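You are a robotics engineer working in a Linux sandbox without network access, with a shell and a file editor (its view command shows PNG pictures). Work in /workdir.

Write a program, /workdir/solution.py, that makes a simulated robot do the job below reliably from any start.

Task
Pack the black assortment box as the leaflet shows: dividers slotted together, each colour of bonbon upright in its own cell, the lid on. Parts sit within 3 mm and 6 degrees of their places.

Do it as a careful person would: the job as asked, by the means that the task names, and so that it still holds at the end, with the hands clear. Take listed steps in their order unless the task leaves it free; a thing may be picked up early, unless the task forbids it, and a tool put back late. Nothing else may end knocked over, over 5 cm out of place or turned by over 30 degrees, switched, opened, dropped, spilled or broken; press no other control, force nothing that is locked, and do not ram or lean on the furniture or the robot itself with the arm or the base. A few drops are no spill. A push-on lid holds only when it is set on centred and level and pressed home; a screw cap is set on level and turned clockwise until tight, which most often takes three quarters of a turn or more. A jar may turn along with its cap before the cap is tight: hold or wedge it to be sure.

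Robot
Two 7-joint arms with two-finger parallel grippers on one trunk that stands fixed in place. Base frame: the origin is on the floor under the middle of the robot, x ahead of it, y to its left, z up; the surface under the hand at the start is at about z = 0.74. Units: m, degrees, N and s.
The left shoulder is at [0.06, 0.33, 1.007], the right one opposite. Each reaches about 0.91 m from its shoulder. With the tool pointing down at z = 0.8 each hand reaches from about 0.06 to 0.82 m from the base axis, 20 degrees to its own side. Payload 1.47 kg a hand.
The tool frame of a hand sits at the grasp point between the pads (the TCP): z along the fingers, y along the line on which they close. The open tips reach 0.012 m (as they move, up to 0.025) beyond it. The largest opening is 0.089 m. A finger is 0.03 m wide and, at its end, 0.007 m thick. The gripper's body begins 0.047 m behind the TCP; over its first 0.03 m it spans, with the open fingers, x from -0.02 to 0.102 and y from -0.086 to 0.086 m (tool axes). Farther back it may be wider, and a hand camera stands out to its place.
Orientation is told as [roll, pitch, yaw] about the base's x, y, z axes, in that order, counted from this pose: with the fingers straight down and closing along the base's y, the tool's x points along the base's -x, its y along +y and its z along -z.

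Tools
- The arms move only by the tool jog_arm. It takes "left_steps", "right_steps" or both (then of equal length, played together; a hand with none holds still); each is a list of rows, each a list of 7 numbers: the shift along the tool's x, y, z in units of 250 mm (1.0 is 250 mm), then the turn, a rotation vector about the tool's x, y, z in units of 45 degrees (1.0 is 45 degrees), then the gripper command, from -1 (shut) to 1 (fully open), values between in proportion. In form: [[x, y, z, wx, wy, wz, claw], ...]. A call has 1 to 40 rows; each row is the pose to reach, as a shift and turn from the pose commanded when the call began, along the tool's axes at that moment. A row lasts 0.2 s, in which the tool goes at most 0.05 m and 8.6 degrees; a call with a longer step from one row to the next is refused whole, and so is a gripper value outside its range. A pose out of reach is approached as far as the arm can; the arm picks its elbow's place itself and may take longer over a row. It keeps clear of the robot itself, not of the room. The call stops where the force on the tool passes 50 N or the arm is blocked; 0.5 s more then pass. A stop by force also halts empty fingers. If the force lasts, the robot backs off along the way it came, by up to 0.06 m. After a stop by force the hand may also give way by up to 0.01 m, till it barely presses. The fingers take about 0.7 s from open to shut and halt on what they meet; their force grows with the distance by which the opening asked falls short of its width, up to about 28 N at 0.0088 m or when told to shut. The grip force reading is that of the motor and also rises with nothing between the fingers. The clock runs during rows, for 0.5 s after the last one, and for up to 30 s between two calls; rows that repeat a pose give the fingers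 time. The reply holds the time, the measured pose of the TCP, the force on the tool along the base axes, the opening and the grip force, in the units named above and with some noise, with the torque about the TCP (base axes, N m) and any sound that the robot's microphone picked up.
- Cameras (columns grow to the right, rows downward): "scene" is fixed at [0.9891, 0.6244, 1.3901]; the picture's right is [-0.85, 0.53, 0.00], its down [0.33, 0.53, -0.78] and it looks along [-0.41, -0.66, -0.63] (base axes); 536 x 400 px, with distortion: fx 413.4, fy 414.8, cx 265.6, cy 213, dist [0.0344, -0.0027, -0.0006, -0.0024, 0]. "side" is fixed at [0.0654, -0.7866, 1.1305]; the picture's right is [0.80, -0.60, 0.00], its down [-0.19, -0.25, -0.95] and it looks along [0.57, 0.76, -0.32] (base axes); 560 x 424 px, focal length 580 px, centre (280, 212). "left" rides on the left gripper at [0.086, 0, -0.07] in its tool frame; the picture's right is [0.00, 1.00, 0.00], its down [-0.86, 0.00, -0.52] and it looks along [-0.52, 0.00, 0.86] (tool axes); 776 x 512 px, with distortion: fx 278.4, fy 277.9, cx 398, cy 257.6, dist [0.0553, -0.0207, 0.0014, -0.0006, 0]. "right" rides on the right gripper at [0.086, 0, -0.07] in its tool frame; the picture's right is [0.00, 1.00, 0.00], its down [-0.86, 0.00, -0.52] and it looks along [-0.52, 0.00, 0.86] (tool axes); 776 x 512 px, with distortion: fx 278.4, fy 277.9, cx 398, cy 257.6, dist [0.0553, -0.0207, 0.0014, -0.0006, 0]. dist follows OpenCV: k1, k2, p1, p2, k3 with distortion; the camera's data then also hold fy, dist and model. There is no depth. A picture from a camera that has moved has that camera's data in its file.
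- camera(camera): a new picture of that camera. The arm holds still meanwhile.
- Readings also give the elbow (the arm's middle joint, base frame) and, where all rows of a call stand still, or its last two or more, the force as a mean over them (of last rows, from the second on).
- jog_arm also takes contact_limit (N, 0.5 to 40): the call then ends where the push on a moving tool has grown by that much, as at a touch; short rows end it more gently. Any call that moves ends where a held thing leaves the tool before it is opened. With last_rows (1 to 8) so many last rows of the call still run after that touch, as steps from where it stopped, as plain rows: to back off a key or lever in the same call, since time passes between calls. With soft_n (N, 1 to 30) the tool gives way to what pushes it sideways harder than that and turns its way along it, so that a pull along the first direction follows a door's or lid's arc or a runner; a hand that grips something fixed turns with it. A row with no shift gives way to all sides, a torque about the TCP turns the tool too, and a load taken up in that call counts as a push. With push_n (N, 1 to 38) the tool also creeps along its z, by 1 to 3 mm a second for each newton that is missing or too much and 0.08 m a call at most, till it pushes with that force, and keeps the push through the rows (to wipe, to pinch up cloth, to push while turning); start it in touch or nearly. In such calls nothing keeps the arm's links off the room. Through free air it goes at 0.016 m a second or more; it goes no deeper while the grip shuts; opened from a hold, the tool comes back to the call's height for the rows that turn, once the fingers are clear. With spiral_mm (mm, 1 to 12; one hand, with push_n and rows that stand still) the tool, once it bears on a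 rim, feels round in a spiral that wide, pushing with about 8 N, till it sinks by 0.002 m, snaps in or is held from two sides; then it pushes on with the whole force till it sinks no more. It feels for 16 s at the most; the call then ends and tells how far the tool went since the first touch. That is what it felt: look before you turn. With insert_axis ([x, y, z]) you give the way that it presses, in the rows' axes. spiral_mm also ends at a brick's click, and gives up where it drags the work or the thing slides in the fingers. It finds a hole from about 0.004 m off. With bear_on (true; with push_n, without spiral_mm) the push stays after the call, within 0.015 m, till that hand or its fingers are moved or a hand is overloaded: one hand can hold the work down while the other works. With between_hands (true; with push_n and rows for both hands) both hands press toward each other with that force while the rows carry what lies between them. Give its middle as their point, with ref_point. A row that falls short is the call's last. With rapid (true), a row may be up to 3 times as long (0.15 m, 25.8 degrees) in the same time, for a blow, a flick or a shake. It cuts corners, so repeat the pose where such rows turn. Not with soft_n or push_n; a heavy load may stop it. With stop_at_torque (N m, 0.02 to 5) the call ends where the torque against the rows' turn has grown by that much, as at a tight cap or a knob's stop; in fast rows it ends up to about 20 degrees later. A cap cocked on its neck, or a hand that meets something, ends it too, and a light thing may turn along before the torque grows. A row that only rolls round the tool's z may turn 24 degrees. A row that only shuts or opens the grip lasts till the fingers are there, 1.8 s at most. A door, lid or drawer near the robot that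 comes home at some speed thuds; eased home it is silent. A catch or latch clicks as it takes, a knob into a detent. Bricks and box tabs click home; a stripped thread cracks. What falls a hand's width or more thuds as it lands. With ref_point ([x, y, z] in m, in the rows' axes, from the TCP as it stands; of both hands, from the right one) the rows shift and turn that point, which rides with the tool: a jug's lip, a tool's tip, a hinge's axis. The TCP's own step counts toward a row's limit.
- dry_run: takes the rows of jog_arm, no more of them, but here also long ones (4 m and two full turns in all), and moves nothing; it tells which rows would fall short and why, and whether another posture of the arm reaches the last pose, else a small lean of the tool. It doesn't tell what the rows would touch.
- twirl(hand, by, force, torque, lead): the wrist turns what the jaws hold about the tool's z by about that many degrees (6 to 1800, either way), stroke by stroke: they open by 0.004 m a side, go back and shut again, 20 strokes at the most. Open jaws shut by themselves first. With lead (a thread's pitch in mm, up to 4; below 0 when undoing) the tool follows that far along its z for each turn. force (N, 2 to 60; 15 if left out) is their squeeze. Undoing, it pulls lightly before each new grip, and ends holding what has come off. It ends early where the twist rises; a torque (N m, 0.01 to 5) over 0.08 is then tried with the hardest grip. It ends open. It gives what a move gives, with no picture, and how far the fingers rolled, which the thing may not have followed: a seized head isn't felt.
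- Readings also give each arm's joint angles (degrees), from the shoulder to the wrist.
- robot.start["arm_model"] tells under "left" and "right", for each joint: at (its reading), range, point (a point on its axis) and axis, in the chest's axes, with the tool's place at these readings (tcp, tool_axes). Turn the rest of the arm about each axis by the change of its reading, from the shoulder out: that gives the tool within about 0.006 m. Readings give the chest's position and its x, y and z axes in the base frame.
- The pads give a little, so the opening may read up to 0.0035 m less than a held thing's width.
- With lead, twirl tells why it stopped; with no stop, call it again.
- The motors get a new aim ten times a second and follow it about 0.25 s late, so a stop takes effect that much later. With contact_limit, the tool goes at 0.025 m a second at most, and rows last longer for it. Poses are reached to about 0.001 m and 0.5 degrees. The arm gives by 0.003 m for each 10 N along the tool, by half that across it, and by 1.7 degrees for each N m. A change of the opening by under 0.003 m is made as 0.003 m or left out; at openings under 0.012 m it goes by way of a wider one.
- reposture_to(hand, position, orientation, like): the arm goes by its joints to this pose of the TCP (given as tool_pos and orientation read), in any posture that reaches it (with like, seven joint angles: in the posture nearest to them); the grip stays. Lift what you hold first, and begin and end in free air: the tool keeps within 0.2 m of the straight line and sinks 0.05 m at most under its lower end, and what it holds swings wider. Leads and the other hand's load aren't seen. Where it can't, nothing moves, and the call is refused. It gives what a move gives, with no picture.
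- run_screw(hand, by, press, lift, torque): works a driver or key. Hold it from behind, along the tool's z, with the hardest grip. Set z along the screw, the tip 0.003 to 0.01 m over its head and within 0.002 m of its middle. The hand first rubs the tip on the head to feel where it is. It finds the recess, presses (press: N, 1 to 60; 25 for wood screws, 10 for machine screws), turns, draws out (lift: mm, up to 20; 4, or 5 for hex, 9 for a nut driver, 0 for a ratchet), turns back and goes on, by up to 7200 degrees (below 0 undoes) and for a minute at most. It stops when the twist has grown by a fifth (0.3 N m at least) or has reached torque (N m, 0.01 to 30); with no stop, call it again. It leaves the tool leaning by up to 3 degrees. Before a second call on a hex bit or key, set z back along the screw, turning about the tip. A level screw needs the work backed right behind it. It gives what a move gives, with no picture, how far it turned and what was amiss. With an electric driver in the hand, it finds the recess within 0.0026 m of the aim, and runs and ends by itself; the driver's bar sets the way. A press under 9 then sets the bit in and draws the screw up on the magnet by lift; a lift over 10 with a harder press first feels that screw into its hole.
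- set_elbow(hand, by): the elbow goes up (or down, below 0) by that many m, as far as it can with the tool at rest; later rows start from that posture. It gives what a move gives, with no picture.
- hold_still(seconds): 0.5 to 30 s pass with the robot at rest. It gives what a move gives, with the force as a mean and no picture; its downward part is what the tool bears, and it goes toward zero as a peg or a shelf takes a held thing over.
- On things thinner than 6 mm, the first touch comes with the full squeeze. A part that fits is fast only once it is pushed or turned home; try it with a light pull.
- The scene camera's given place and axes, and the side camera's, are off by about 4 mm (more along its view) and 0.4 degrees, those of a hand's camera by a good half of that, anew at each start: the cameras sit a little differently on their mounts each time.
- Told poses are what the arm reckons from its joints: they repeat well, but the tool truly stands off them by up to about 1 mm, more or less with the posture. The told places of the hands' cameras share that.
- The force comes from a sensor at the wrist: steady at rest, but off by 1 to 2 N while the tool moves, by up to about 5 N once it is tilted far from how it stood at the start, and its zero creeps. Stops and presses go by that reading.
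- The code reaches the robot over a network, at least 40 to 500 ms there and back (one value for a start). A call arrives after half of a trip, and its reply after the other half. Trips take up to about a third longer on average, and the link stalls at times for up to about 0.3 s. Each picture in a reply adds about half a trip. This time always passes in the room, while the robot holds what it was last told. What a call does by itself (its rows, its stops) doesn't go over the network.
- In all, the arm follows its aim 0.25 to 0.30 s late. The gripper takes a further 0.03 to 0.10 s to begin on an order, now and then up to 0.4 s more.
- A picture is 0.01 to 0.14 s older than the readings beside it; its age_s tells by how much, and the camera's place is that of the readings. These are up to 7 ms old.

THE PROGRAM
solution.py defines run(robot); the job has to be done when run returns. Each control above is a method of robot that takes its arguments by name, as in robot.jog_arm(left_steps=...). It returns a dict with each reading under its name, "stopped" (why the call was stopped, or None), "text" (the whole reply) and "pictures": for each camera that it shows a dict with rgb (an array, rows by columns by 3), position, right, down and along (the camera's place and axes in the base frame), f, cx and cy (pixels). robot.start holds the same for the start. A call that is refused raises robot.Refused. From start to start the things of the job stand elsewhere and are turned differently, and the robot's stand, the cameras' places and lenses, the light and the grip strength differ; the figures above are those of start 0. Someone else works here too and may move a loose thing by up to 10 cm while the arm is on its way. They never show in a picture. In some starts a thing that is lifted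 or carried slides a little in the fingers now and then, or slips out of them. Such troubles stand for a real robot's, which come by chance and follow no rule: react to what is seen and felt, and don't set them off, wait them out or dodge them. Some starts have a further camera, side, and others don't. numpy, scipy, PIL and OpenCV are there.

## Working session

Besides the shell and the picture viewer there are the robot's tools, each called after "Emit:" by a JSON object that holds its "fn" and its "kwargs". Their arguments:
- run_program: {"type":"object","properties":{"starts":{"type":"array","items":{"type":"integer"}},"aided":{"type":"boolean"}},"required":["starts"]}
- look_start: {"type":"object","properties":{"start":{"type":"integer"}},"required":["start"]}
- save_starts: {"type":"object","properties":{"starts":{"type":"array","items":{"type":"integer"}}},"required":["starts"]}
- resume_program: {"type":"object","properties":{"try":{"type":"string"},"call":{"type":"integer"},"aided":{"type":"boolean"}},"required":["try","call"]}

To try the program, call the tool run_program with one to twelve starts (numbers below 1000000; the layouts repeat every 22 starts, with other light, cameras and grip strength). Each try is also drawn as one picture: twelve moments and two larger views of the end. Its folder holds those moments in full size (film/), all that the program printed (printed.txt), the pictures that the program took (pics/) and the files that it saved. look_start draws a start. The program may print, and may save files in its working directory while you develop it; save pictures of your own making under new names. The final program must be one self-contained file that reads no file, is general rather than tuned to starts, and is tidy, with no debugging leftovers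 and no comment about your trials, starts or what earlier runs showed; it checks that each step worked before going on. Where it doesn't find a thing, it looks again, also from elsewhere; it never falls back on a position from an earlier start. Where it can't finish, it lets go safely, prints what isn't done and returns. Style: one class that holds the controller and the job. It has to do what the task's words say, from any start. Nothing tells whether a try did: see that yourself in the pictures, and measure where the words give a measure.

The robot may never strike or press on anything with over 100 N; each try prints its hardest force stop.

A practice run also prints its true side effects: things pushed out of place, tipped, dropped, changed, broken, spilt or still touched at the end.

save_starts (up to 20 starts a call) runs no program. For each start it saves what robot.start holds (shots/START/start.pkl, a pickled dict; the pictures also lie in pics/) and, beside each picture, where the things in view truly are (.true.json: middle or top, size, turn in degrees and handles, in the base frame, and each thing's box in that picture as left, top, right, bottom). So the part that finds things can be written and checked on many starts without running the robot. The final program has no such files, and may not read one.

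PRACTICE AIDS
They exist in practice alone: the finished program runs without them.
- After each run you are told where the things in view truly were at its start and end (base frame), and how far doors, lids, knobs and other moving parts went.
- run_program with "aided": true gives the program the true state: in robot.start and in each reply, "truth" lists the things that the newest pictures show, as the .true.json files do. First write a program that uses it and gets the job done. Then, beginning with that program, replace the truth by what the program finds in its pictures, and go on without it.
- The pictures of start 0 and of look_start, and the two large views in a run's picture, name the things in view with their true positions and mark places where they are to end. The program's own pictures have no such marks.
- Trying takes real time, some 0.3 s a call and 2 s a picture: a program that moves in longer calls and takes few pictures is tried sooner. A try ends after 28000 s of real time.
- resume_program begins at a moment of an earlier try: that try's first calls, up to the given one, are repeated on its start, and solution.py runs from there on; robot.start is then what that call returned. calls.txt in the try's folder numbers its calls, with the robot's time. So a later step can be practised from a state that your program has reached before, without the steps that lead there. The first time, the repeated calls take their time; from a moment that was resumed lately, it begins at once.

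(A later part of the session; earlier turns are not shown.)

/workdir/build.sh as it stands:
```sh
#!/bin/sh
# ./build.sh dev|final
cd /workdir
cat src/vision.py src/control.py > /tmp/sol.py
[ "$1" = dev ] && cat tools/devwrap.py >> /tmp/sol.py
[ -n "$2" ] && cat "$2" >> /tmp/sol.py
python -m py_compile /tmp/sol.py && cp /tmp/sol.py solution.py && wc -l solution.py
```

```bash
cd /workdir && sed -n 1,300p src/vision.py
```

```text
"""Packs the black assortment box: the dividers, a bonbon in each cell, then the lid.

Lengths are in metres and angles in degrees. A pose is a 4 x 4 matrix. The frame of the box, a
divider or the lid lies in the middle of its foot with x along its length; that of a bonbon lies
in the middle of its dome. Things are found with the hand cameras: roughly by their colour, then
exactly by fitting the edges of their shape to the pictures.
"""
from contextlib import suppress
from itertools import product
from types import SimpleNamespace as Record

import cv2
import numpy as np
from numpy.linalg import inv, norm
from scipy.spatial.transform import Rotation

# The table and the things of the job.
TABLE = 0.74
AREA, MAP_CELL = np.array([(0.26, -0.75), (1.10, 0.60)]), 0.004
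BOX_INSIDE, BOX_OUTSIDE, BOX_FLANGE = (0.0619, 0.041), (0.0648, 0.0437), 0.0489
FLOOR, RIM, PITCH = 0.0062, 0.022, 0.042
DIVIDERS, THICK, HIGH = {'long divider': 0.123, 'short divider': 0.081}, 0.0024, 0.022
HOLDER_FLOOR = 0.004
DOME, DOME_HEIGHT, CUP_TOP = 0.014, 0.012, -0.0013
LID_TOP, BOW_TOP, LID_SEAT = 0.0338, 0.0496, 0.006

# Half the length, half the width and the height of each thing with corners.
BLOCKS = {'box': (*BOX_OUTSIDE, RIM), 'lid': (0.069, 0.048, LID_TOP),
          **{name: (length / 2, THICK / 2, HIGH) for name, length in DIVIDERS.items()}}

# Tones are log red/green, log green/blue and log brightness, each relative to the wood.
GREY = np.array([-0.11, -0.19])
FLAVOURS = {'cherry': (0.80, -0.12, -0.35), 'lime': (-0.32, 0.57, -0.28),
            'lemon': (0.00, 0.85, -0.1), 'coconut': (-0.10, -0.16, 0.2),
            'apricot': (0.38, 0.51, -0.12), 'espresso': (0.12, -0.08, -0.8),
            'rose': (0.25, -0.33, -0.05), 'blueberry': (0.15, -0.75, -0.15)}

# What grows across an edge, going outward, as weights of red, green and blue.
FROM_DARK, FROM_GOLD, FROM_RED, ANY = (0.5, 0.4, 0.1), (-0.5, -0.4, 0.9), (-0.9, 0.6, 0.3), (0, 0, 0)

X, Y, Z = np.eye(3)
OPEN = 0.0887


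def changed(record, **changes):
    return Record(**{**vars(record), **changes})


# Geometry

def frame(place=(0, 0, 0), axes=np.eye(3)):
    pose = np.eye(4)
    pose[:3, :3], pose[:3, 3] = axes, place
    return pose


def turn(axis, angle):
    return frame(axes=Rotation.from_rotvec(np.radians(angle) * axis).as_matrix())


def apply(pose, points):
    return np.asarray(points) @ pose[:3, :3].T + pose[:3, 3]


def unit(vectors):
    return vectors / (norm(vectors, axis=-1, keepdims=True) + 1e-12)


def wrap(angle):
    return (angle + 180) % 360 - 180


def bearing(vector):
    return np.degrees(np.arctan2(vector[1], vector[0]))


def lean(pose):
    """The angle between a thing's z axis and the vertical."""
    return np.degrees(np.arccos(np.clip(pose[2, 2], -1, 1)))


def apart(a, b):
    return norm(a[:3, 3] - b[:3, 3])


def tip_depth(gap):
    """How far the finger tips reach beyond the TCP at this opening."""
    return np.sqrt(0.05 ** 2 - (gap / 2 - 0.0105) ** 2) - 0.0249


CAMERA = frame((0.086, 0, -0.07), np.array([(0, 1, 0), (-0.8559, 0, -0.5172), (-0.5172, 0, 0.8559)]).T)


# Pictures

def told_camera(picture):
    axes = np.array([picture['right'], picture['down'], picture['along']]).T
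    return frame(picture['position'], Rotation.from_matrix(axes).as_matrix())


def make_view(picture, tool, mount, gap):
    """A hand camera's picture with its lens, its place, its tones and the part clear of the fingers."""
    view = Record(focal=np.array([picture['f'], picture.get('fy', picture['f'])]),
                  centre=np.array([picture['cx'], picture['cy']]),
                  dist=np.array(picture.get('dist', np.zeros(5)), float),
                  image=cv2.GaussianBlur(picture['rgb'].astype(np.float32), (0, 0), 0.6),
                  tool=tool, camera=mount, gap=gap)
    view.clear = np.zeros(view.image.shape[:2], np.uint8)
    view.clear[3:int(view.centre[1] + 0.7 * view.focal[1]), 3:-3] = 1
    tip, half = tip_depth(gap), gap / 2
    sections = [[(0.0155, half, 0.0075, tip), (0.017, half, 0.008, tip - 0.02)],
                [(0.017, half, 0.012, tip - 0.018), (0.017, half, 0.018, tip - 0.04)],
                [(0.014, half, 0.02, tip - 0.038), (0.018, 0.004, 0.052, -0.056)]]
    for side, section in product((-1, 1), sections):
        corners = [(s * x, side * (y + t * width), z) for x, y, width, z in section for s in (-1, 1) for t in (0, 1)]
        cv2.fillConvexPoly(view.clear, cv2.convexHull(project(view, corners).round().astype(np.int32)), 0)
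    view.camera = tool @ mount
    logs = np.log(view.image + 4) - wood_colour(view)
    view.tone = np.dstack([-np.diff(logs), logs.max(2)]).astype(np.float32)
    return view


def wood_colour(view):
    """The log colour of the table top: the commonest hue near that of wood."""
    pixels = view.image[::4, ::4][view.clear[::4, ::4] > 0]
    logs = np.log(pixels[pixels[:, 1] >= min(50, np.median(pixels[:, 1]))] + 4)
    hues, hue = -np.diff(logs), np.array([0.17, 0.28])
    for radius in (0.22, 0.12, 0.07, 0.05):
        distance = norm(hues - hue, axis=1)
        near = distance <= max(radius, distance.min())
        hue = np.median(hues[near], 0)
    return np.median(logs[near], 0)


def project(view, points):
    local = (np.asarray(points) - view.camera[:3, 3]) @ view.camera[:3, :3]
    x, y = (local[..., k] / np.maximum(local[..., 2], 1e-3) for k in (0, 1))
    k1, k2, p1, p2, k3 = view.dist
    r = np.minimum(x * x + y * y, 3.0)
    gain = 1 + r * (k1 + r * (k2 + r * k3))
    bent = np.stack([x * gain + 2 * p1 * x * y + p2 * (r + 2 * x * x),
                     y * gain + 2 * p2 * x * y + p1 * (r + 2 * y * y)], -1)
    return np.clip(bent * view.focal + view.centre, -5000, 5000)


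def on_level(view, pixels, height):
    """Where the rays through these pixels meet the level plane at this height."""
    lens = np.array([(view.focal[0], 0, view.centre[0]), (0, view.focal[1], view.centre[1]), (0, 0, 1)])
    flat = cv2.undistortPoints(np.array(pixels, float).reshape(-1, 1, 2), lens, view.dist).reshape(-1, 2)
    rays = np.c_[flat, np.ones(len(flat))] @ view.camera[:3, :3].T
    return view.camera[:3, 3] + rays * (view.camera[2, 3] - height) / np.maximum(-rays[:, 2:], 0.05)


def sample(image, pixels):
    """The image at these pixels, 0 outside it."""
    flat = pixels.reshape(-1, 1, 2).astype(np.float32)
    parts = [cv2.remap(image, flat[k:k + 30000], None, cv2.INTER_LINEAR) for k in range(0, len(flat), 30000)]
    return np.concatenate(parts or [image[:0, 0, None]]).reshape(pixels.shape[:-1] + image.shape[2:])


def patches(view, mask, height):
    """The patches of a mask that are wholly in sight, as rectangles on the level plane at this height."""
    bridge = 1 + 2 * int(np.ceil(0.004 * view.focal[0] / (view.camera[2, 3] - height)))
    mask = cv2.morphologyEx(mask.astype(np.uint8), cv2.MORPH_CLOSE, np.ones((bridge, bridge), np.uint8)) & view.clear
    inside = cv2.erode(view.clear, np.ones((3, 3), np.uint8))
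    for contour in cv2.findContours(mask, cv2.RETR_LIST, cv2.CHAIN_APPROX_NONE)[0]:
        if len(contour) < 40 or not inside[contour[:, 0, 1], contour[:, 0, 0]].all():
            continue
        outline = on_level(view, contour[:, 0], height)[:, :2]
        middle, sides, yaw = cv2.minAreaRect(outline.astype(np.float32))
        if ((AREA[0] < middle) & (middle < AREA[1])).all():
            yield Record(length=max(sides), width=min(sides),
                         pose=frame((*middle, TABLE)) @ turn(Z, yaw + 90 * (sides[1] > sides[0])))


def table_grid(step):
    x, y = np.meshgrid(*(np.arange(low, high, step) for low, high in AREA.T), indexing='ij')
    return np.dstack([x, y, np.full_like(x, TABLE)])


# Shapes. Each gives the edges seen from an eye as rows of point, tangent, outward and colour change.

def edges_at(points, tangents, outward, change):
    return np.stack(np.broadcast_arrays(points, tangents, outward, change), 1)


def edge(start, end, outward, change, count):
    start, run = np.array(start, float), np.subtract(end, start)
    return edges_at(start + np.outer((np.arange(count) + 0.5) / count, run), unit(run), outward, change)


def finger_edges(gap):
    """The fingers in the frame in which the camera is meant to sit."""
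    tip, parts = tip_depth(gap), []
    for side in (-1, 1):
        def at(x, y, z):
            return x / 1000, side * (gap / 2 + y / 1000), tip + z / 1000
        parts += [edge(at(-14.43, 0.07, -8), at(-14.43, 0.07, -26), -side * Y, FROM_DARK, 14),
                  edge(at(8, 0.19, -0.49), at(-8, 0.19, -0.49), -side * Y, FROM_DARK, 14),
                  edge(at(16.09, 6.92, -6), at(16.09, 6.92, -15), side * Y, FROM_DARK, 8),
                  edge(at(8.04, 13.9, -19), at(8.04, 13.9, -31), side * Y, FROM_DARK, 10),
                  edge(at(13.74, 2.8, 0.67), at(13.74, 5.2, 0.67), Z, FROM_DARK, 8)]
    edges = np.concatenate(parts)
    edges[:, 0] -= CAMERA[:3, 3]
    edges[:, :3] = edges[:, :3] @ CAMERA[:3, :3]
    return edges


def box_edges(eye):
    parts = []
    for k, side in product((0, 1), (-1, 1)):
        out, along = side * (X, Y)[k], (Y, X)[k]
        foot = (0.071, BOX_FLANGE)[k]
        steps = [(BOX_OUTSIDE[k], 0.0201), (foot, 0.006), (foot, 0.0)]
        reach, height = max(steps, key=lambda step: (step[0] - eye @ out) / (eye[2] - step[1]))
        if k == 1 or reach < foot:
            middle = out * reach + Z * height
            parts.append(edge(middle - 0.036 * along, middle + 0.036 * along, out, FROM_DARK, 24))
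        middle = out * BOX_INSIDE[k] + Z * (RIM if eye @ out > BOX_INSIDE[k] else FLOOR)
        for low, high in ([(-34, -9), (9, 34)], [(-54, -30), (-12, 12), (30, 54)])[k]:
            parts.append(edge(middle + along * low / 1000, middle + along * high / 1000, -out, FROM_DARK, 10))
    return np.concatenate(parts)


def block_edges(eye, low, high, change, counts):
    """The outline of an upright block between two corners."""
    middle, half = np.add(low, high) / 2, np.subtract(high, low) / 2
    parts = []
    for k, s, t in product(range(3), (-1, 1), (-1, 1)):
        along, a, b = np.roll(np.eye(3), -k, 0) * [[1], [s], [t]]
        centre = middle + (a + b) * half
        if counts[k] and ((eye - centre) @ a > 0) != ((eye - centre) @ b > 0):
            parts.append(edge(centre - 0.9 * along * half, centre + 0.9 * along * half, a + b, change, counts[k]))
    return np.concatenate(parts)


def divider_edges(eye, length, hidden):
    """A divider's outline, but for the part at its foot that the holder hides."""
    return block_edges(eye, (-length / 2, -THICK / 2, hidden), (length / 2, THICK / 2, HIGH), FROM_GOLD, (24, 4, 8))


def lid_edges(eye):
    """The ribbon and the bow: the rest of the lid is clear."""
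    parts = []
    for end, side in product((-1, 1), (-1, 1)):
        parts.append(edge((end * 0.036, side * 0.0039, LID_TOP), (end * 0.064, side * 0.0039, LID_TOP),
                          side * Y, FROM_RED, 10))
        if side * eye[1] < 0.008:
            parts.append(edge((end * 0.014, side * 0.0077, BOW_TOP), (end * 0.02, side * 0.0077, BOW_TOP),
                              side * Y, FROM_RED, 4))
        if side > 0 and end * eye[0] < 0.06:
            parts.append(edge((end * 0.0692, -0.003, LID_TOP), (end * 0.0692, 0.003, LID_TOP), end * X, FROM_RED, 10))
    return np.concatenate(parts)


def bonbon_edges(eye, flavour):
    """The dome's outline, the foot of its paper cup and, where the dome is the lighter, the cup's rim."""
    sight, around = unit(eye), np.radians(np.arange(0, 360, 10))[:, None]
    across = unit(np.cross(sight, Z + 1e-3 * X))
    out = np.cos(around) * across + np.sin(around) * np.cross(across, sight)
    share = DOME / norm(eye)
    points = DOME * (share * sight + np.sqrt(1 - share ** 2) * out)
    parts = [edges_at(points, np.cross(sight, out), out, ANY)[points[:, 2] > CUP_TOP + 0.001]]
    out = np.cos(around) * X + np.sin(around) * Y
    for radius, height, way in [(0.0132, -DOME_HEIGHT, -Z), (0.0139, CUP_TOP, Z)][:1 + (flavour != 'espresso')]:
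        points = radius * out + height * Z
        facing = (unit(eye - points) * out).sum(1) * (-1 if way[2] < 0 and eye[2] < height else 1)
        parts.append(edges_at(points, np.cross(Z, out), way, FROM_DARK)[facing > 0.12])
    if abs(sight[2]) < 0.8:
        parts += [edge(side * 0.0134 * across - 0.011 * Z, side * 0.0143 * across - 0.002 * Z,
                       side * across, FROM_DARK, 3) for side in (-1, 1)]
    return np.concatenate(parts)


# Fitting

def edge_offsets(view, pixels, normals, change, reach):
    """How far along each normal the strongest edge of the right kind lies, and whether there is one."""
    steps = np.arange(-reach - 1.5, reach + 1.6, 0.5)
    profile = sample(view.image, pixels[:, None] + steps[:, None] * normals[:, None])
    slope = (profile[:, 4:] + profile[:, 3:-1] - profile[:, 1:-3] - profile[:, :-4]) / 2
    slope = np.where(change.any(1)[:, None], (slope * change[:, None]).sum(2), norm(slope, axis=2) / 1.4)
    best = slope[:, 1:-1].argmax(1) + 1
    before, peak, after = (slope[np.arange(len(best)), best + k] for k in (-1, 0, 1))
    offsets = steps[best + 2] + 0.25 * (before - after) / np.minimum(before - 2 * peak + after, -1e-6)
    found = (peak > 8) & (peak >= before) & (peak >= after)
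    return np.where(found, offsets, 0), found


def fit(shape, pose, views, slack, reaches=(6, 4, 2, 2)):
    """Moves a pose until the edges of its shape lie on those in the pictures.

    slack holds the expected error of the pose along (mm) and about (degrees) its own axes. The
    result also tells how many edge points were confirmed, their share of those in sight, and the
    doubt that is left about the place along each axis.
    """
    stiffness = np.diag(1 / np.r_[np.array(slack[:3]) / 1000, np.radians(slack[3:])].clip(1e-6) ** 2)
    moved = np.zeros(6)
    for reach in reaches:
        rows = []
```

```bash
cd /workdir && sed -n 300,575p src/vision.py; cat tools/devwrap.py
```

```text
        rows = []
        for view in views:
            local = changed(view, camera=inv(pose) @ view.camera)
            edges = shape(local.camera[:3, 3])
            edges = edges[sample(view.clear, project(local, edges[:, 0])) > 0]
            pixels = project(local, edges[:, 0])
            flow = (project(local, edges[:, :1] + 1e-5 * np.eye(3)) - pixels[:, None]) / 1e-5
            tangents, outward = (np.einsum('nk,nkj->nj', edges[:, k], flow) for k in (1, 2))
            normals = unit(tangents[:, ::-1] * (-1, 1))
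            normals *= np.sign((normals * outward).sum(1, keepdims=True))
            pull = np.einsum('nkj,nj->nk', flow, normals)
            rows.append(np.c_[pull, np.cross(edges[:, 0], pull),
                              np.transpose(edge_offsets(view, pixels, normals, edges[:, 3], reach))])
        rows = np.concatenate(rows)
        effect, offsets, found = rows[:, :6], rows[:, 6], rows[:, 7] > 0
        step = np.zeros(6)
        for k in range(8):
            misfit = (offsets - effect @ step) / max(0.6, reach * 0.6 ** k / 1.5)
            weights = found / (1 + misfit ** 2) ** 2 / (0.2 + 0.003 * len(rows))
            doubt = inv(effect.T * weights @ effect + stiffness)
            step = doubt @ (effect.T @ (weights * offsets) - stiffness @ moved)
        moved += step
        pose = pose @ frame(step[:3], Rotation.from_rotvec(step[3:]).as_matrix())
    count = (found & (abs(offsets - effect @ step) < 1)).sum()
    return Record(pose=pose, count=count, share=count / max(len(rows), 1), doubt=np.sqrt(doubt.diagonal()[:3]))


def fit_mount(views):
    """The true place of a hand camera on its gripper, from where it sees the open fingers."""
    edges = finger_edges(views[0].gap)
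    views = [changed(view, camera=frame(), clear=np.ones_like(view.clear)) for view in views]
    return CAMERA @ inv(fit(lambda eye: edges, frame(), views, (3, 3, 3, 0.23, 0.23, 0.23), (14, 8, 4, 2, 2)).pose)


# Finding things

def good(fits, share, count):
    """The fits that the pictures confirm, the best first."""
    return sorted((f for f in fits if f.share > share and f.count >= count), key=lambda f: -f.share * f.count)


def fit_thing(name, pose, views, slack, reaches=(5, 3, 2, 2), in_holder=False):
    """Fits the shape that goes with a thing's name."""
    def shape(eye):
        if name in DIVIDERS:
            return divider_edges(eye, DIVIDERS[name], 0.008 * in_holder)
        return bonbon_edges(eye, name) if name in FLAVOURS else {'box': box_edges, 'lid': lid_edges}[name](eye)
    return Record(name=name, in_holder=in_holder, **vars(fit(shape, pose, views, slack, reaches)))


def refine(thing, views, reaches=(4, 3, 2, 2)):
    """Fits a thing anew, leaving it as free to lean as the place where it stands allows."""
    if thing.name in FLAVOURS:
        slack = (3, 3, 3, *[6 * (lean(thing.pose) > 1)] * 2, 0)
    else:
        slack = (3, 3, 0.8, 0, 0, 3) if thing.in_holder else (3, 3, 3, 2, 2, 3)
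    return fit_thing(thing.name, thing.pose, views, slack, reaches, thing.in_holder)


def find_boxes(view):
    guesses = [p.pose for p in patches(view, view.tone[..., 2] < -0.7, TABLE + RIM / 2)
               if 0.115 < p.length < 0.19 and 0.075 < p.width < 0.15]
    return good((fit_thing('box', pose, [view], (8, 8, 1, 0, 0, 5), (8, 5, 3, 2)) for pose in guesses), 0.6, 80)


def find_lids(view):
    red = (view.tone[..., 0] > 0.3) & (view.tone[..., 0] - view.tone[..., 1] > 0.55)
    guesses = [p.pose for p in patches(view, red, TABLE + LID_TOP) if 0.11 < p.length < 0.18 and p.width < 0.06]
    return good((fit_thing('lid', pose, [view], (6, 6, 4, 1, 2, 8), (8, 5, 3, 2)) for pose in guesses), 0.65, 30)


def is_gold(tone):
    return (tone[..., 1] > 0.25) & (abs(tone[..., 0]) < 0.25)


def find_dividers(view):
    """The dividers that stand in the holder."""
    fits = []
    for patch in patches(view, is_gold(view.tone), TABLE + 0.019):
        if 0.07 < patch.length < 0.15 and patch.width < 0.025:
            name = 'long divider' if patch.length > 0.11 else 'short divider'
            pose = patch.pose @ frame(HOLDER_FLOOR * Z)
            fits.append(fit_thing(name, pose, [view], (4, 3, 1, 0, 0, 3), in_holder=True))
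    return good(fits, 0.6, 25)


def gold_image(view, known):
    """1 where a view shows gold, -1 where it doesn't, 0 on the fingers and on known dividers."""
    gold = np.float32(2 * is_gold(view.tone) - 1) * view.clear
    for thing in known:
        length, width, height = np.add(BLOCKS[thing.name], 0.0015)
        corners = apply(thing.pose, list(product((-length, length), (-width, width), (0, height))))
        cv2.fillConvexPoly(gold, cv2.convexHull(project(view, corners).round().astype(np.int32)), 0)
    return cv2.GaussianBlur(gold, (0, 0), 0.8)


def sift_poses(name, places, views, golds):
    """The poses near these places in which a divider covers the most gold, bred from random ones."""
    random = np.random.default_rng(0)
    face = np.array(list(product(np.linspace(-0.48, 0.48, 13) * DIVIDERS[name], [0], (-0.009, 0, 0.009))))
    trials = np.c_[random.choice(places, 6000), random.uniform((0, -20, 0), (180, 20, 180), (6000, 3))]
    for spread in (1.0, 0.7, 0.5, 0.35, 0.25, 0.15, 0.1):
        axes = Rotation.from_euler('xyz', trials[:, 3:], degrees=True).as_matrix()
        points = trials[:, None, :3] + face @ axes.transpose(0, 2, 1)
        score = sum(sample(gold, project(view, points)).mean(1)
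                    * (0.12 + abs((unit(trials[:, :3] - view.camera[:3, 3]) * axes[..., 1]).sum(1)))
                    for view, gold in zip(views, golds))
        best = np.argsort(-score)[:80]
        poses = [frame(trials[k, :3], axes[k]) @ frame(-HIGH / 2 * Z) for k in best[:40:8]]
        trials = np.tile(trials[best], (30, 1))
        trials[80:] += spread * random.normal(0, (0.005, 0.005, 0.004, 14, 5, 5), trials[80:].shape)
    return poses


def find_fallen(name, views, known, allowed):
    """The divider that lies or stands anyhow and isn't one of the known ones; it takes two views."""
    golds, grid = [gold_image(view, known) for view in views], table_grid(0.002)
    layers = grid + np.arange(0.001, 0.04, 0.004)[:, None, None, None] * Z
    golden = sum(sample(gold, project(view, layers)) for view, gold in zip(views, golds)) > 1.2
    spots = cv2.dilate(np.uint8(golden.any(0) & allowed(grid)), np.ones((4, 4), np.uint8))
    count, labels, boxes, _ = cv2.connectedComponentsWithStats(spots)
    poses = [pose for k in range(1, count) if 0.002 * np.hypot(*boxes[k, 2:4]) > 0.06
             for pose in sift_poses(name, layers[golden & (labels == k)], views, golds)]
    fits = [fit_thing(name, pose, views, (4, 4, 4, 10, 4, 4), (8, 5, 3, 2, 2)) for pose in poses]
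    return [right_way_up(found, views) for found in good(fits, 0.6, 50) if found.doubt[0] < 0.001][:1]


def right_way_up(divider, views):
    """A divider's fit, turned over if its slots show at the other edge."""
    long = divider.name == 'long divider'
    slots = list(product((-PITCH / 2, PITCH / 2) if long else [0], [0], HIGH * long + (1 - 2 * long) * np.r_[3:8] / 1000))

    def closed(pose):
        return np.mean([sample(view.tone, project(view, apply(pose, slots)))[:, 1] for view in views]) - 0.08 * pose[2, 2]

    return changed(divider, pose=min(divider.pose, divider.pose @ frame(HIGH * Z) @ turn(X, 180), key=closed))


def facing_axes(view, places):
    """For each place, two axes square to the line of sight and the direction to the camera."""
    sight = unit(view.camera[:3, 3] - places)
    across = unit(np.cross(Y, sight))
    return np.stack([across, np.cross(sight, across), sight], -2)


def tones_round(view, places, offsets):
    """The tones at these offsets, square to the line of sight, from each place."""
    return sample(view.tone, project(view, places[:, None] + offsets @ facing_axes(view, places)[:, :2]))


def likeness(tones, flavour):
    """From 0 to 1: how well tones suit a flavour's dome, in glare or in shade."""
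    hue, known = tones[..., :2] - GREY, FLAVOURS[flavour][:2] - GREY
    strength = (hue @ known / (known @ known)).clip(0.58, 1.3)
    shade = (abs(tones[..., 2] - FLAVOURS[flavour][2]) - 0.3).clip(0)
    return (1.4 - np.hypot(norm(hue - strength[..., None] * known, axis=-1), 0.5 * shade) / 0.14).clip(0, 1)


RING = np.array([turn(Z, angle)[:2, 0] for angle in range(0, 360, 30)])
STANCES = [np.eye(4)] + [turn(Z, yaw) @ turn(Y, tilt) for tilt in (26, 56, 88) for yaw in range(0, 360, 24)]


def match_bonbon(view, place):
    """The flavour and pose of a bonbon near a place that best explain the tones there."""
    cell, half, search = 0.0014, 14, 6
    steps = cell * np.arange(-half - search, half + search + 1)
    offsets = np.dstack(np.meshgrid(steps, steps, indexing='ij'))
    tones = tones_round(view, place[None], offsets.reshape(-1, 2)).reshape(offsets.shape[:2] + (3,))
    dark = np.interp(-tones[..., 2], (0.2, 0.6, 1.4), (0, 0.5, 1))
    layers = np.float32([likeness(tones, flavour) for flavour in FLAVOURS] + [dark])
    windows = np.lib.stride_tricks.sliding_window_view(layers, (2 * half + 1,) * 2, (1, 2))
    windows = windows.reshape(len(FLAVOURS) + 1, (2 * search + 1) ** 2, -1)

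    axes = facing_axes(view, place)
    ups = np.array([axes @ stance[:3, 2] for stance in STANCES])
    flat = offsets[search:-search, search:-search].reshape(-1, 2)
    slant, way = norm(ups[:, :2], axis=1), unit(ups[:, :2] + 1e-9)
    along, across = flat @ way.T, flat @ (way[:, ::-1] * (-1, 1)).T
    bulge = abs(ups[:, 2]) * np.sqrt((0.0137 ** 2 - across ** 2).clip(0))
    height = np.sqrt((DOME ** 2 - (flat ** 2).sum(1, keepdims=True)).clip(0))
    dome = (height > 0) & (along * slant + height * ups[:, 2] > CUP_TOP)
    cup = (abs(across) < 0.0137) & (along > -DOME_HEIGHT * slant - bulge) & (along < CUP_TOP * slant + bulge) & ~dome
    in_dome, in_cup = windows[:-1] @ np.float32(dome), windows[-1] @ np.float32(cup)
    score = in_dome + in_cup - 0.4 * (dome | cup).sum(0)
    score[..., 0] += 12
    flavour, shift, stance = np.unravel_index(score.argmax(), score.shape)
    shift_xy = cell * (np.array(divmod(shift, 2 * search + 1)) - search)
    return Record(flavour=list(FLAVOURS)[flavour], pose=frame(place + shift_xy @ axes[:2]) @ STANCES[stance],
                  dome=(in_dome[flavour, shift, stance] + 1) / (dome[:, stance].sum() + 2),
                  cup=(in_cup[shift, stance] + 20) / (cup[:, stance].sum() + 20))


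def find_bonbons(view, allowed):
    """The bonbons in sight at the places that allowed accepts, the clearest first, all taken as upright."""
    grid = table_grid(0.003) + 0.016 * Z
    pixels = project(view, grid)
    likely = (sample(view.clear, pixels) > 0) & (norm(sample(view.tone, pixels), axis=2) > 0.17) & allowed(grid)
    inner, outer = (tones_round(view, grid[likely], radius * RING) for radius in (0.0095, 0.0185))
    score = np.zeros(likely.shape, np.float32)
    score[likely] = (norm(outer - inner, axis=2) / 0.35).clip(0, 1).mean(1)
    score = cv2.blur(score, (2, 2))
    peaks = (score > 0.45) & (score == cv2.dilate(score, np.ones((9, 9), np.uint8)))
    fits = []
    for place in grid[peaks][np.argsort(-score[peaks])][:40]:
        match = match_bonbon(view, place)
        if match.dome > 0.6 and match.cup > 0.45:
            tilt = 8 * (lean(match.pose) > 1)
            fits.append(fit_thing(match.flavour, match.pose, [view], (3, 3, 4, tilt, tilt, 0), (4, 3, 2, 2)))
    fits = [changed(found, pose=frame(found.pose[:3, 3])) for found in good(fits, 0.6, 16)]
    return [f for k, f in enumerate(fits) if all(apart(f.pose, other.pose) > 0.022 for other in fits[:k])]


def has_its_colour(bonbon, view):
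    return likeness(tones_round(view, bonbon.pose[None, :3, 3], 0.007 * RING), bonbon.name).mean() > 0.3


def best_stance(bonbon, views):
    """A bonbon fitted anew: as it was thought to stand, unless another stance suits the views much better."""
    best = refine(bonbon, views)
    if best.share < 0.8:
        place = frame(best.pose[:3, 3])
        others = [fit_thing(bonbon.name, place @ stance, views, (3, 3, 3, *[10 * (lean(stance) > 1)] * 2, 0), (7, 4, 3, 2, 2))
                  for stance in STANCES[:1] + STANCES[1::2]]
        other = max(others, key=lambda found: found.share - lean(found.pose) / 1000)
        if other.share - lean(other.pose) / 1000 > best.share - lean(best.pose) / 1000 + 0.07:
            best = other
    return best


def find_in_cell(name, seat, view):
    """The bonbon that stands upright in a cell, seen from above."""
    fits = [fit_thing(name, seat @ frame((x, y, 0)), [view], (3, 3, 0.3, 0, 0, 0))
            for x, y in product((-0.004, 0, 0.004), repeat=2)]
    return next((found for found in good(fits, 0.6, 20)[:1] if has_its_colour(found, view)), None)


def bare_table(views):
    """The cells of the table's map in which one of the views shows wood."""
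    grid = table_grid(MAP_CELL)
    bare = np.zeros(grid.shape[:2], bool)
    for view in views:
        pixels = project(view, grid)
        tone = sample(view.tone, pixels)
        wood = (sample(view.clear, pixels) > 0) & (norm(tone[..., :2], axis=2) < 0.11) & (tone[..., 2] > -0.7)
        _, labels, sizes, _ = cv2.connectedComponentsWithStats(
            cv2.morphologyEx(np.uint8(wood), cv2.MORPH_OPEN, np.ones((3, 3), np.uint8)), connectivity=4)
        bare |= (labels > 0) & (sizes[labels, cv2.CC_STAT_AREA] * MAP_CELL ** 2 > 0.008)
    return bare


def distance_map(taken):
    return cv2.distanceTransform(np.uint8(~taken), cv2.DIST_L2, 5).clip(0, 1000) * MAP_CELL


def read_map(distances, points):
    cells = ((points[..., :2] - AREA[0]) / MAP_CELL).round().astype(int).clip(0, np.array(distances.shape) - 1)
    return distances[cells[..., 0], cells[..., 1]]


def within(pose, half, points):
    """Which points lie over a rectangle of these half sides about a pose."""
    return (abs(apply(inv(pose), points)[..., :2]) < half).all(-1)


def distance_to(thing, points):
    """Roughly how far points are from a thing's surface; the box counts with its walls alone."""
    local = apply(inv(thing.pose), points)
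    if thing.name in FLAVOURS:
        return norm(local, axis=1) - DOME
    length, width, height = BLOCKS[thing.name]
    level = (abs(local[:, :2]) - (length, width)).max(1)
    if thing.name == 'box':
        level = np.maximum(level, -0.003 - level)
    return np.maximum(level, abs(local[:, 2] - height / 2) - height / 2)

# ---- development logging ----
import pickle as _pk, traceback as _tb, copy as _cp, glob as _gl
_log = open('log.txt', 'w'); _S = Record(n=0, views=[], packer=None, cur=[], states={})
def L(*a): print(*a, file=_log, flush=True)
def _r(v, k=1, n=1): return '[' + ' '.join(f'{x * k:.{n}f}' for x in np.ravel(v)) + ']'
def _rv(T): return Rotation.from_matrix(T[:3, :3]).as_rotvec(degrees=True)
_SKIP = ('<module>', 'run', 'pack', 'put', 'w', 'jog', '_jog', '_look', '<genexpr>', '_plan', '_fit', 'glide', 'move', 'traced', 'fetch', '<listcomp>')
def _who(): return '/'.join(f.name for f in _tb.extract_stack()[:-2] if f.name not in _SKIP and 'solution' in f.filename)
def _truth(name, p):
    c = [t for t in _S.cur if name.split()[0] in t['name']]
    if not c: return ''
    t = min(c, key=lambda t: norm(np.array(t['centre']) - p))
    return f"TRUE {_r(t['centre'], 1e3, 0)} y{t['yaw']:.0f} t{t['tilt']}"
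class _Robot:
    def __init__(s, r): s.r = r; s.start = r.start; s.Refused = r.Refused
    def __getattr__(s, k):
        def w(**kw):
            try: o = getattr(s.r, k)(**kw)
            except s.Refused as e: L('!! REFUSED', k, e); raise
            _S.n += 1; _S.last = o
            if k == 'camera': _S.cur = o.get('truth') or []
            if k == 'reposture_to': L(f"{_S.n} !! REPOSTURE {kw['hand']} {o[kw['hand'] + '_joint angles']} {o['stopped']}")
            return o
        return w
_jog0, _look0, _plan0, _fit0, _run0 = Packer.jog, Packer.look, Packer.plan, fit_thing, run
def _jog(s, paths, **o):
    r = _jog0(s, paths, **o); R = s.readings
    for h, p in paths.items():
        e = s.tool[h][:3, 3] - p[-1][:3, 3]
        note = [l[:170] for l in R['text'].split('\n') if not l.startswith(('left_', 'right_', 't:', 'chest', 'left joints', 'right joints'))]
        if any('left the tool' in l or 'reach' in l or 'blocked' in l or 'heard' in l or 'sound' in l for l in note): note.insert(0, '!!')
        L(f"{_S.n} t{R['t']:.0f} {_who()} {h[0]} {_r(s.tool[h][:3, 3], 1e3)} e{_r(e, 1e3)}{norm(_rv(s.tool[h] @ inv(p[-1]))):.1f} F{_r(R[h + '_wrist_force'])} g{R[h + '_finger_gap'] * 1e3:.1f}/{R[h + '_grasp_force']} q{_r(np.array(R[h + '_joint angles'])[[0, 2, 6]], 1, 0)}", *note)
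    return r
def _look(s, h):
    v = _look0(s, h); p = _S.last['pictures'][h]
    _S.views.append(dict(n=_S.n, hand=h, who=_who(), pic={k: x for k, x in p.items() if k != 'rgb'}, tool=v.tool, mount=s.mount[h], gap=v.gap, truth=_S.cur, box=s.box))
    _S.packer = s; L(f'{_S.n} LOOK {_who()} {h[0]}')
    if h in s.loads:
        ld = s.loads[h]; P = s.tool[h] @ ld.held; c = apply(P, {'lid': 0.026}.get(ld.name, 0.011 if ld.name in DIVIDERS else 0.001) * Z)
        T = [t for t in _S.cur if ld.name.split()[0] in t['name']]
        if T: t = min(T, key=lambda t: norm(t['centre'] - c)); L(f"   HELD {ld.name} true-thought(tool) {_r((t['centre'] - c) @ s.tool[h][:3, :3], 1e3)} tilt {t['tilt']} vs {lean(P):.0f}")
    return v
def _plan(s, thing, *a, **k):
    p = _plan0(s, thing, *a, **k); t = thing.pose @ p.grip.pose
    L(f'   PLAN {thing.name} {_r(thing.pose[:3, 3], 1e3, 0)} lean {lean(thing.pose):.0f} {p.hand} yaw {wrap(bearing(t[:, 1]) - 90):.0f} tilt {np.degrees(np.arcsin(t[2, 0])):.0f} cost {p.cost:.2f} crowd {s.crowding(thing, p.grip):.2f} room {s.room(t):.3f} twist {posture(p.hand, t).twist:.0f} spare {posture(p.hand, t).spare:.3f}')
    return p
def _line(f, pose, w):
    d = inv(pose) @ f.pose
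    L(f'   FIT {w} {f.name} {_r(f.pose[:3, 3], 1e3)} y{bearing(f.pose[:, 0]):.1f} l{lean(f.pose):.1f} d{_r(f.pose[:3, 3] - pose[:3, 3], 1e3)}{_r(_rv(d))} {f.share:.2f}/{f.count}', _truth(f.name, f.pose[:3, 3]) if f.pose[2, 3] > .5 else '')
def _fit(name, pose, views, *a, **k):
    f = _fit0(name, pose, views, *a, **k); w = _who()
    if 'find_' not in w and 'best_stance' not in w: _line(f, pose, w.replace('/refine', '').split('/')[-1])
    return f
Packer.jog, Packer.look, Packer.plan, fit_thing = _jog, _look, _plan, _fit
_bs0, _fc0, _ff0 = best_stance, find_in_cell, find_fallen
def best_stance(b, v): f = _bs0(b, v); _line(f, b.pose, 'stance'); return f
def find_in_cell(n, seat, v):
    f = _fc0(n, seat, v)
    _line(f, seat, 'CELL') if f else L('   !! CELL none', n); return f
def find_fallen(*a):
    fs = _ff0(*a)
    for f in fs: _line(f, f.pose, 'fallen')
    return fs
def _trace(name):
    f = getattr(Packer, name)
    def traced(s, *a, **k):
        if name == 'put': _S.states[_S.n] = _cp.deepcopy({k: v for k, v in vars(s).items() if k not in ('robot', 'readings')}); L('== PUT', a[0], 'at call', _S.n)
        elif name != 'take': L('   !!', name, *[x for x in a if isinstance(x, str)])
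        r = f(s, *a, **k)
        if name == 'take' and not r: L('   !! take failed', a[0].name)
        return r
    setattr(Packer, name, traced)
for _n in ('put', 'take', 'search', 'nudge', 'hand_over', 'set_down', 'start_afresh'): _trace(_n)
def dump():
    s = _S.packer; _S.states[_S.n] = {k: v for k, v in vars(s).items() if k not in ('robot', 'readings')}
    _pk.dump(dict(views=_S.views, mount=s.mount, to_tall=s.to_tall, to_low=s.to_low, sightings=s.sightings, states=_S.states), open('views.pkl', 'wb'))
def run(robot):
    try: _run0(_Robot(robot))
    except Exception: L('!!', _tb.format_exc()); print(_tb.format_exc()[-300:])
    dump()
def revive(robot, name, call):
    """A Packer as it was at a call where a put began (or at the end of that try)."""
    D = _pk.load(open(f'/workdir/runs/{name}/views.pkl', 'rb'))
    r = _Robot(robot); st = dict(r.hold_still(seconds=0.5)); st['pictures'] = {h: r.camera(camera=h)['pictures'][h] for h in HANDS}; r.start = st
    s = Packer(r); _S.packer = s
    if 'states' in D: vars(s).update(D['states'][call])
    else: s.mount = D['mount']; s.to_tall, s.to_low = D['to_tall'], D['to_low']; s.box = D['views'][-1]['box']
    return s
```

```bash
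cd /workdir && sed -n 278,310p src/control.py; ./build.sh dev
```

```text
            self.jog({hand: self.path(hand, pointing((x, side * y, z), 180 + side * yaw, tilt))
                      for hand, side in HANDS.items()})
            for hand, side in HANDS.items():
                if tilt == 0:
                    self.unwind(hand, (x, side * y, z))
                views[hand].append(self.look(hand))
        return views

    def get_bearings(self):
        """Calibrates the hand cameras, finds the box and the parts, and maps what is in the way."""
        views = []
        first = {hand: make_view(self.robot.start['pictures'][hand], self.tool[hand], CAMERA, OPEN) for hand in HANDS}
        for stations in ROUNDS:
            for hand, seen in self.survey(stations).items():
                if stations is ROUNDS[0]:
                    seen.insert(0, first[hand])
                    self.mount[hand] = fit_mount(seen)
                views += [changed(view, camera=view.tool @ self.mount[hand]) for view in seen]
            if self.find_box(views):
                break
        else:
            raise RuntimeError('the box was not found')

        grid, bare = table_grid(MAP_CELL), bare_table(views)
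        big = ~bare & ~within(self.box, (0.11, 0.075), grid) & (grid[..., 0] > 0.55)
        self.to_tall = distance_map(big & (distance_map(distance_map(~big) > 0.075) < 0.105))
        for view in views:
            self.notice(view)
        for thing in self.obstacles():
            if thing.name in FLAVOURS:
                bare |= norm(grid[..., :2] - thing.pose[:2, 3], axis=2) < 0.028
        self.to_low = distance_map(~bare)

1359 solution.py
```

Emit:
{"fn": "run_program", "kwargs": {"starts": [3,11,24,37], "aided": true}}

```text
start 3: the program ran to its end; ended at 449 s after 218 calls; force stops 0; side effects: none; picture: runs/014_start3/film.png
truly, at the start (base frame, m): long divider middle [0.588, 0.276, 0.755], turned -103.0 degrees; short divider middle [0.51, 0.293, 0.755], turned -103.0 degrees; short divider middle [0.549, 0.285, 0.755], turned -103.0 degrees; lemon bonbon middle [0.783, -0.102, 0.753], turned 72.0 degrees; espresso bonbon middle [0.584, -0.09, 0.761], turned 138.0 degrees; cherry bonbon middle [0.672, -0.054, 0.753], turned -100.0 degrees; apricot bonbon middle [0.499, -0.317, 0.753], turned 23.0 degrees; coconut bonbon middle [0.561, -0.218, 0.757], turned -105.0 degrees; lime bonbon middle [0.428, 0.004, 0.753], turned 35.0 degrees; clear gift lid middle [0.804, 0.277, 0.766], turned -112.0 degrees; rose bonbon middle [0.602, -0.158, 0.761], turned -90.0 degrees; divider holder middle [0.549, 0.285, 0.746], turned -103.0 degrees; marble slab middle [0.633, -0.185, 0.744], turned -90.0 degrees; blueberry bonbon middle [0.664, -0.212, 0.761], turned -90.0 degrees; assortment box middle [0.653, 0.06, 0.751], turned -90.0 degrees
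truly, at the end (base frame, m): long divider middle [0.653, 0.059, 0.757], turned 90.0 degrees; short divider middle [0.653, 0.038, 0.757], turned 0.0 degrees; short divider middle [0.653, 0.08, 0.757], turned 180.0 degrees; lemon bonbon middle [0.674, 0.018, 0.759], turned 107.0 degrees; espresso bonbon middle [0.584, -0.09, 0.761], turned 138.0 degrees; cherry bonbon middle [0.674, 0.1, 0.759], turned -42.0 degrees; apricot bonbon middle [0.499, -0.317, 0.753], turned 23.0 degrees; coconut bonbon middle [0.561, -0.218, 0.757], turned -105.0 degrees; lime bonbon middle [0.674, 0.058, 0.759], turned 120.0 degrees; clear gift lid middle [0.804, 0.277, 0.766], turned -112.0 degrees; divider holder middle [0.549, 0.285, 0.746], turned -103.0 degrees; rose bonbon middle [0.602, -0.158, 0.761], turned -90.0 degrees; blueberry bonbon middle [0.664, -0.212, 0.761], turned -90.0 degrees; marble slab middle [0.633, -0.185, 0.744], turned -90.0 degrees
Stopped: the coconut could not be gripped. Not done: coconut, apricot, espresso, lid.

start 11: the program ran to its end; ended at 366 s after 177 calls; force stops 0; side effects: none; picture: runs/014_start11/film.png
truly, at the start (base frame, m): long divider middle [0.643, 0.325, 0.755], turned -75.0 degrees; short divider middle [0.566, 0.303, 0.755], turned -75.0 degrees; short divider middle [0.605, 0.314, 0.755], turned -75.0 degrees; lemon bonbon middle [0.694, -0.148, 0.753], turned -76.0 degrees; espresso bonbon middle [0.693, -0.25, 0.753], turned -50.0 degrees; cherry bonbon middle [0.386, -0.11, 0.753], turned 177.0 degrees; apricot bonbon middle [0.478, 0.116, 0.753], turned 102.0 degrees; coconut bonbon middle [0.373, -0.064, 0.753], turned 12.0 degrees; lime bonbon middle [0.369, 0.094, 0.753], turned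 64.0 degrees; clear gift lid middle [0.871, 0.303, 0.766], turned -83.0 degrees; divider holder middle [0.605, 0.314, 0.746], turned -75.0 degrees; rose bonbon middle [0.552, -0.108, 0.761], turned -90.0 degrees; marble slab middle [0.583, -0.135, 0.744], turned -90.0 degrees; assortment box middle [0.603, 0.11, 0.751], turned -90.0 degrees; blueberry bonbon middle [0.614, -0.162, 0.761], turned -90.0 degrees
truly, at the end (base frame, m): long divider middle [0.604, 0.109, 0.757], turned -90.0 degrees; short divider middle [0.604, 0.088, 0.757], turned 0.0 degrees; short divider middle [0.604, 0.13, 0.757], turned 0.0 degrees; lemon bonbon middle [0.624, 0.067, 0.759], turned 16.0 degrees; espresso bonbon middle [0.582, 0.067, 0.759], turned -25.0 degrees; cherry bonbon middle [0.624, 0.151, 0.759], turned -146.0 degrees; apricot bonbon middle [0.584, 0.109, 0.759], turned 137.0 degrees; coconut bonbon middle [0.583, 0.152, 0.759], turned 46.0 degrees; lime bonbon middle [0.625, 0.109, 0.759], turned -145.0 degrees; clear gift lid middle [0.604, 0.109, 0.772], turned -90.0 degrees; divider holder middle [0.605, 0.314, 0.746], turned -74.0 degrees; blueberry bonbon middle [0.614, -0.162, 0.761], turned -90.0 degrees; rose bonbon middle [0.552, -0.108, 0.761], turned -90.0 degrees; marble slab middle [0.583, -0.135, 0.744], turned -90.0 degrees

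start 24: the program ran to its end; ended at 389 s after 213 calls; force stops 0; side effects: none; picture: runs/014_start24/film.png
truly, at the start (base frame, m): long divider middle [0.637, 0.268, 0.755], turned -75.0 degrees; short divider middle [0.559, 0.247, 0.755], turned -75.0 degrees; short divider middle [0.598, 0.258, 0.755], turned -75.0 degrees; lemon bonbon middle [0.471, -0.175, 0.753], turned 144.0 degrees; espresso bonbon middle [0.415, 0.019, 0.753], turned -165.0 degrees; cherry bonbon middle [0.677, -0.39, 0.753], turned -46.0 degrees; apricot bonbon middle [0.69, -0.147, 0.761], turned -61.0 degrees; coconut bonbon middle [0.768, 0.077, 0.753], turned 175.0 degrees; lime bonbon middle [0.739, -0.332, 0.753], turned -60.0 degrees; clear gift lid middle [0.822, 0.342, 0.766], turned -113.0 degrees; rose bonbon middle [0.607, -0.177, 0.761], turned -89.0 degrees; marble slab middle [0.638, -0.203, 0.744], turned -89.0 degrees; blueberry bonbon middle [0.669, -0.23, 0.761], turned -89.0 degrees
truly, at the end (base frame, m): long divider middle [0.654, 0.059, 0.757], turned -90.0 degrees; short divider middle [0.653, 0.08, 0.757], turned 0.0 degrees; short divider middle [0.654, 0.038, 0.757], turned 0.0 degrees; lemon bonbon middle [0.676, 0.016, 0.759], turned -65.0 degrees; espresso bonbon middle [0.633, 0.017, 0.759], turned 75.0 degrees; cherry bonbon middle [0.675, 0.1, 0.759], turned 14.0 degrees; apricot bonbon middle [0.632, 0.058, 0.759], turned 145.0 degrees; coconut bonbon middle [0.633, 0.102, 0.759], turned 143.0 degrees; lime bonbon middle [0.675, 0.059, 0.759], turned -29.0 degrees; clear gift lid middle [0.654, 0.059, 0.772], turned -90.0 degrees; divider holder middle [0.598, 0.258, 0.746], turned -75.0 degrees; rose bonbon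 middle [0.607, -0.177, 0.761], turned -89.0 degrees; blueberry bonbon middle [0.669, -0.23, 0.761], turned -89.0 degrees; marble slab middle [0.638, -0.203, 0.744], turned -89.0 degrees

start 37: the program ran to its end; ended at 325 s after 183 calls; force stops 0; side effects: none; picture: runs/014_start37/film.png
truly, at the start (base frame, m): long divider middle [0.685, 0.196, 0.755], turned -97.0 degrees; short divider middle [0.606, 0.206, 0.755], turned -97.0 degrees; short divider middle [0.645, 0.201, 0.755], turned -97.0 degrees; lemon bonbon middle [0.545, -0.326, 0.753], turned -24.0 degrees; espresso bonbon middle [0.534, -0.038, 0.753], turned 66.0 degrees; cherry bonbon middle [0.639, -0.184, 0.761], turned 98.0 degrees; apricot bonbon middle [0.537, 0.088, 0.753], turned -147.0 degrees; coconut bonbon middle [0.743, -0.147, 0.753], turned 119.0 degrees; lime bonbon middle [0.738, -0.242, 0.753], turned -64.0 degrees; clear gift lid middle [0.863, 0.163, 0.766], turned -101.0 degrees; divider holder middle [0.645, 0.201, 0.746], turned -97.0 degrees; assortment box middle [0.653, -0.04, 0.751], turned -90.0 degrees
truly, at the end (base frame, m): long divider middle [0.654, -0.041, 0.757], turned -90.0 degrees; short divider middle [0.654, -0.02, 0.757], turned 0.0 degrees; short divider middle [0.654, -0.062, 0.757], turned 0.0 degrees; lemon bonbon middle [0.674, -0.083, 0.759], turned 63.0 degrees; espresso bonbon middle [0.633, -0.083, 0.759], turned 156.0 degrees; cherry bonbon middle [0.675, 0.001, 0.759], turned 67.0 degrees; apricot bonbon middle [0.633, -0.041, 0.759], turned -83.0 degrees; coconut bonbon middle [0.633, 0.001, 0.759], turned -116.0 degrees; lime bonbon middle [0.676, -0.041, 0.759], turned 82.0 degrees; clear gift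 lid middle [0.654, -0.04, 0.772], turned -90.0 degrees; rose bonbon middle [0.602, -0.258, 0.761], turned -90.0 degrees; marble slab middle [0.633, -0.285, 0.744], turned -90.0 degrees; blueberry bonbon middle [0.664, -0.312, 0.761], turned -90.0 degrees; divider holder middle [0.644, 0.201, 0.746], turned -97.0 degrees
```

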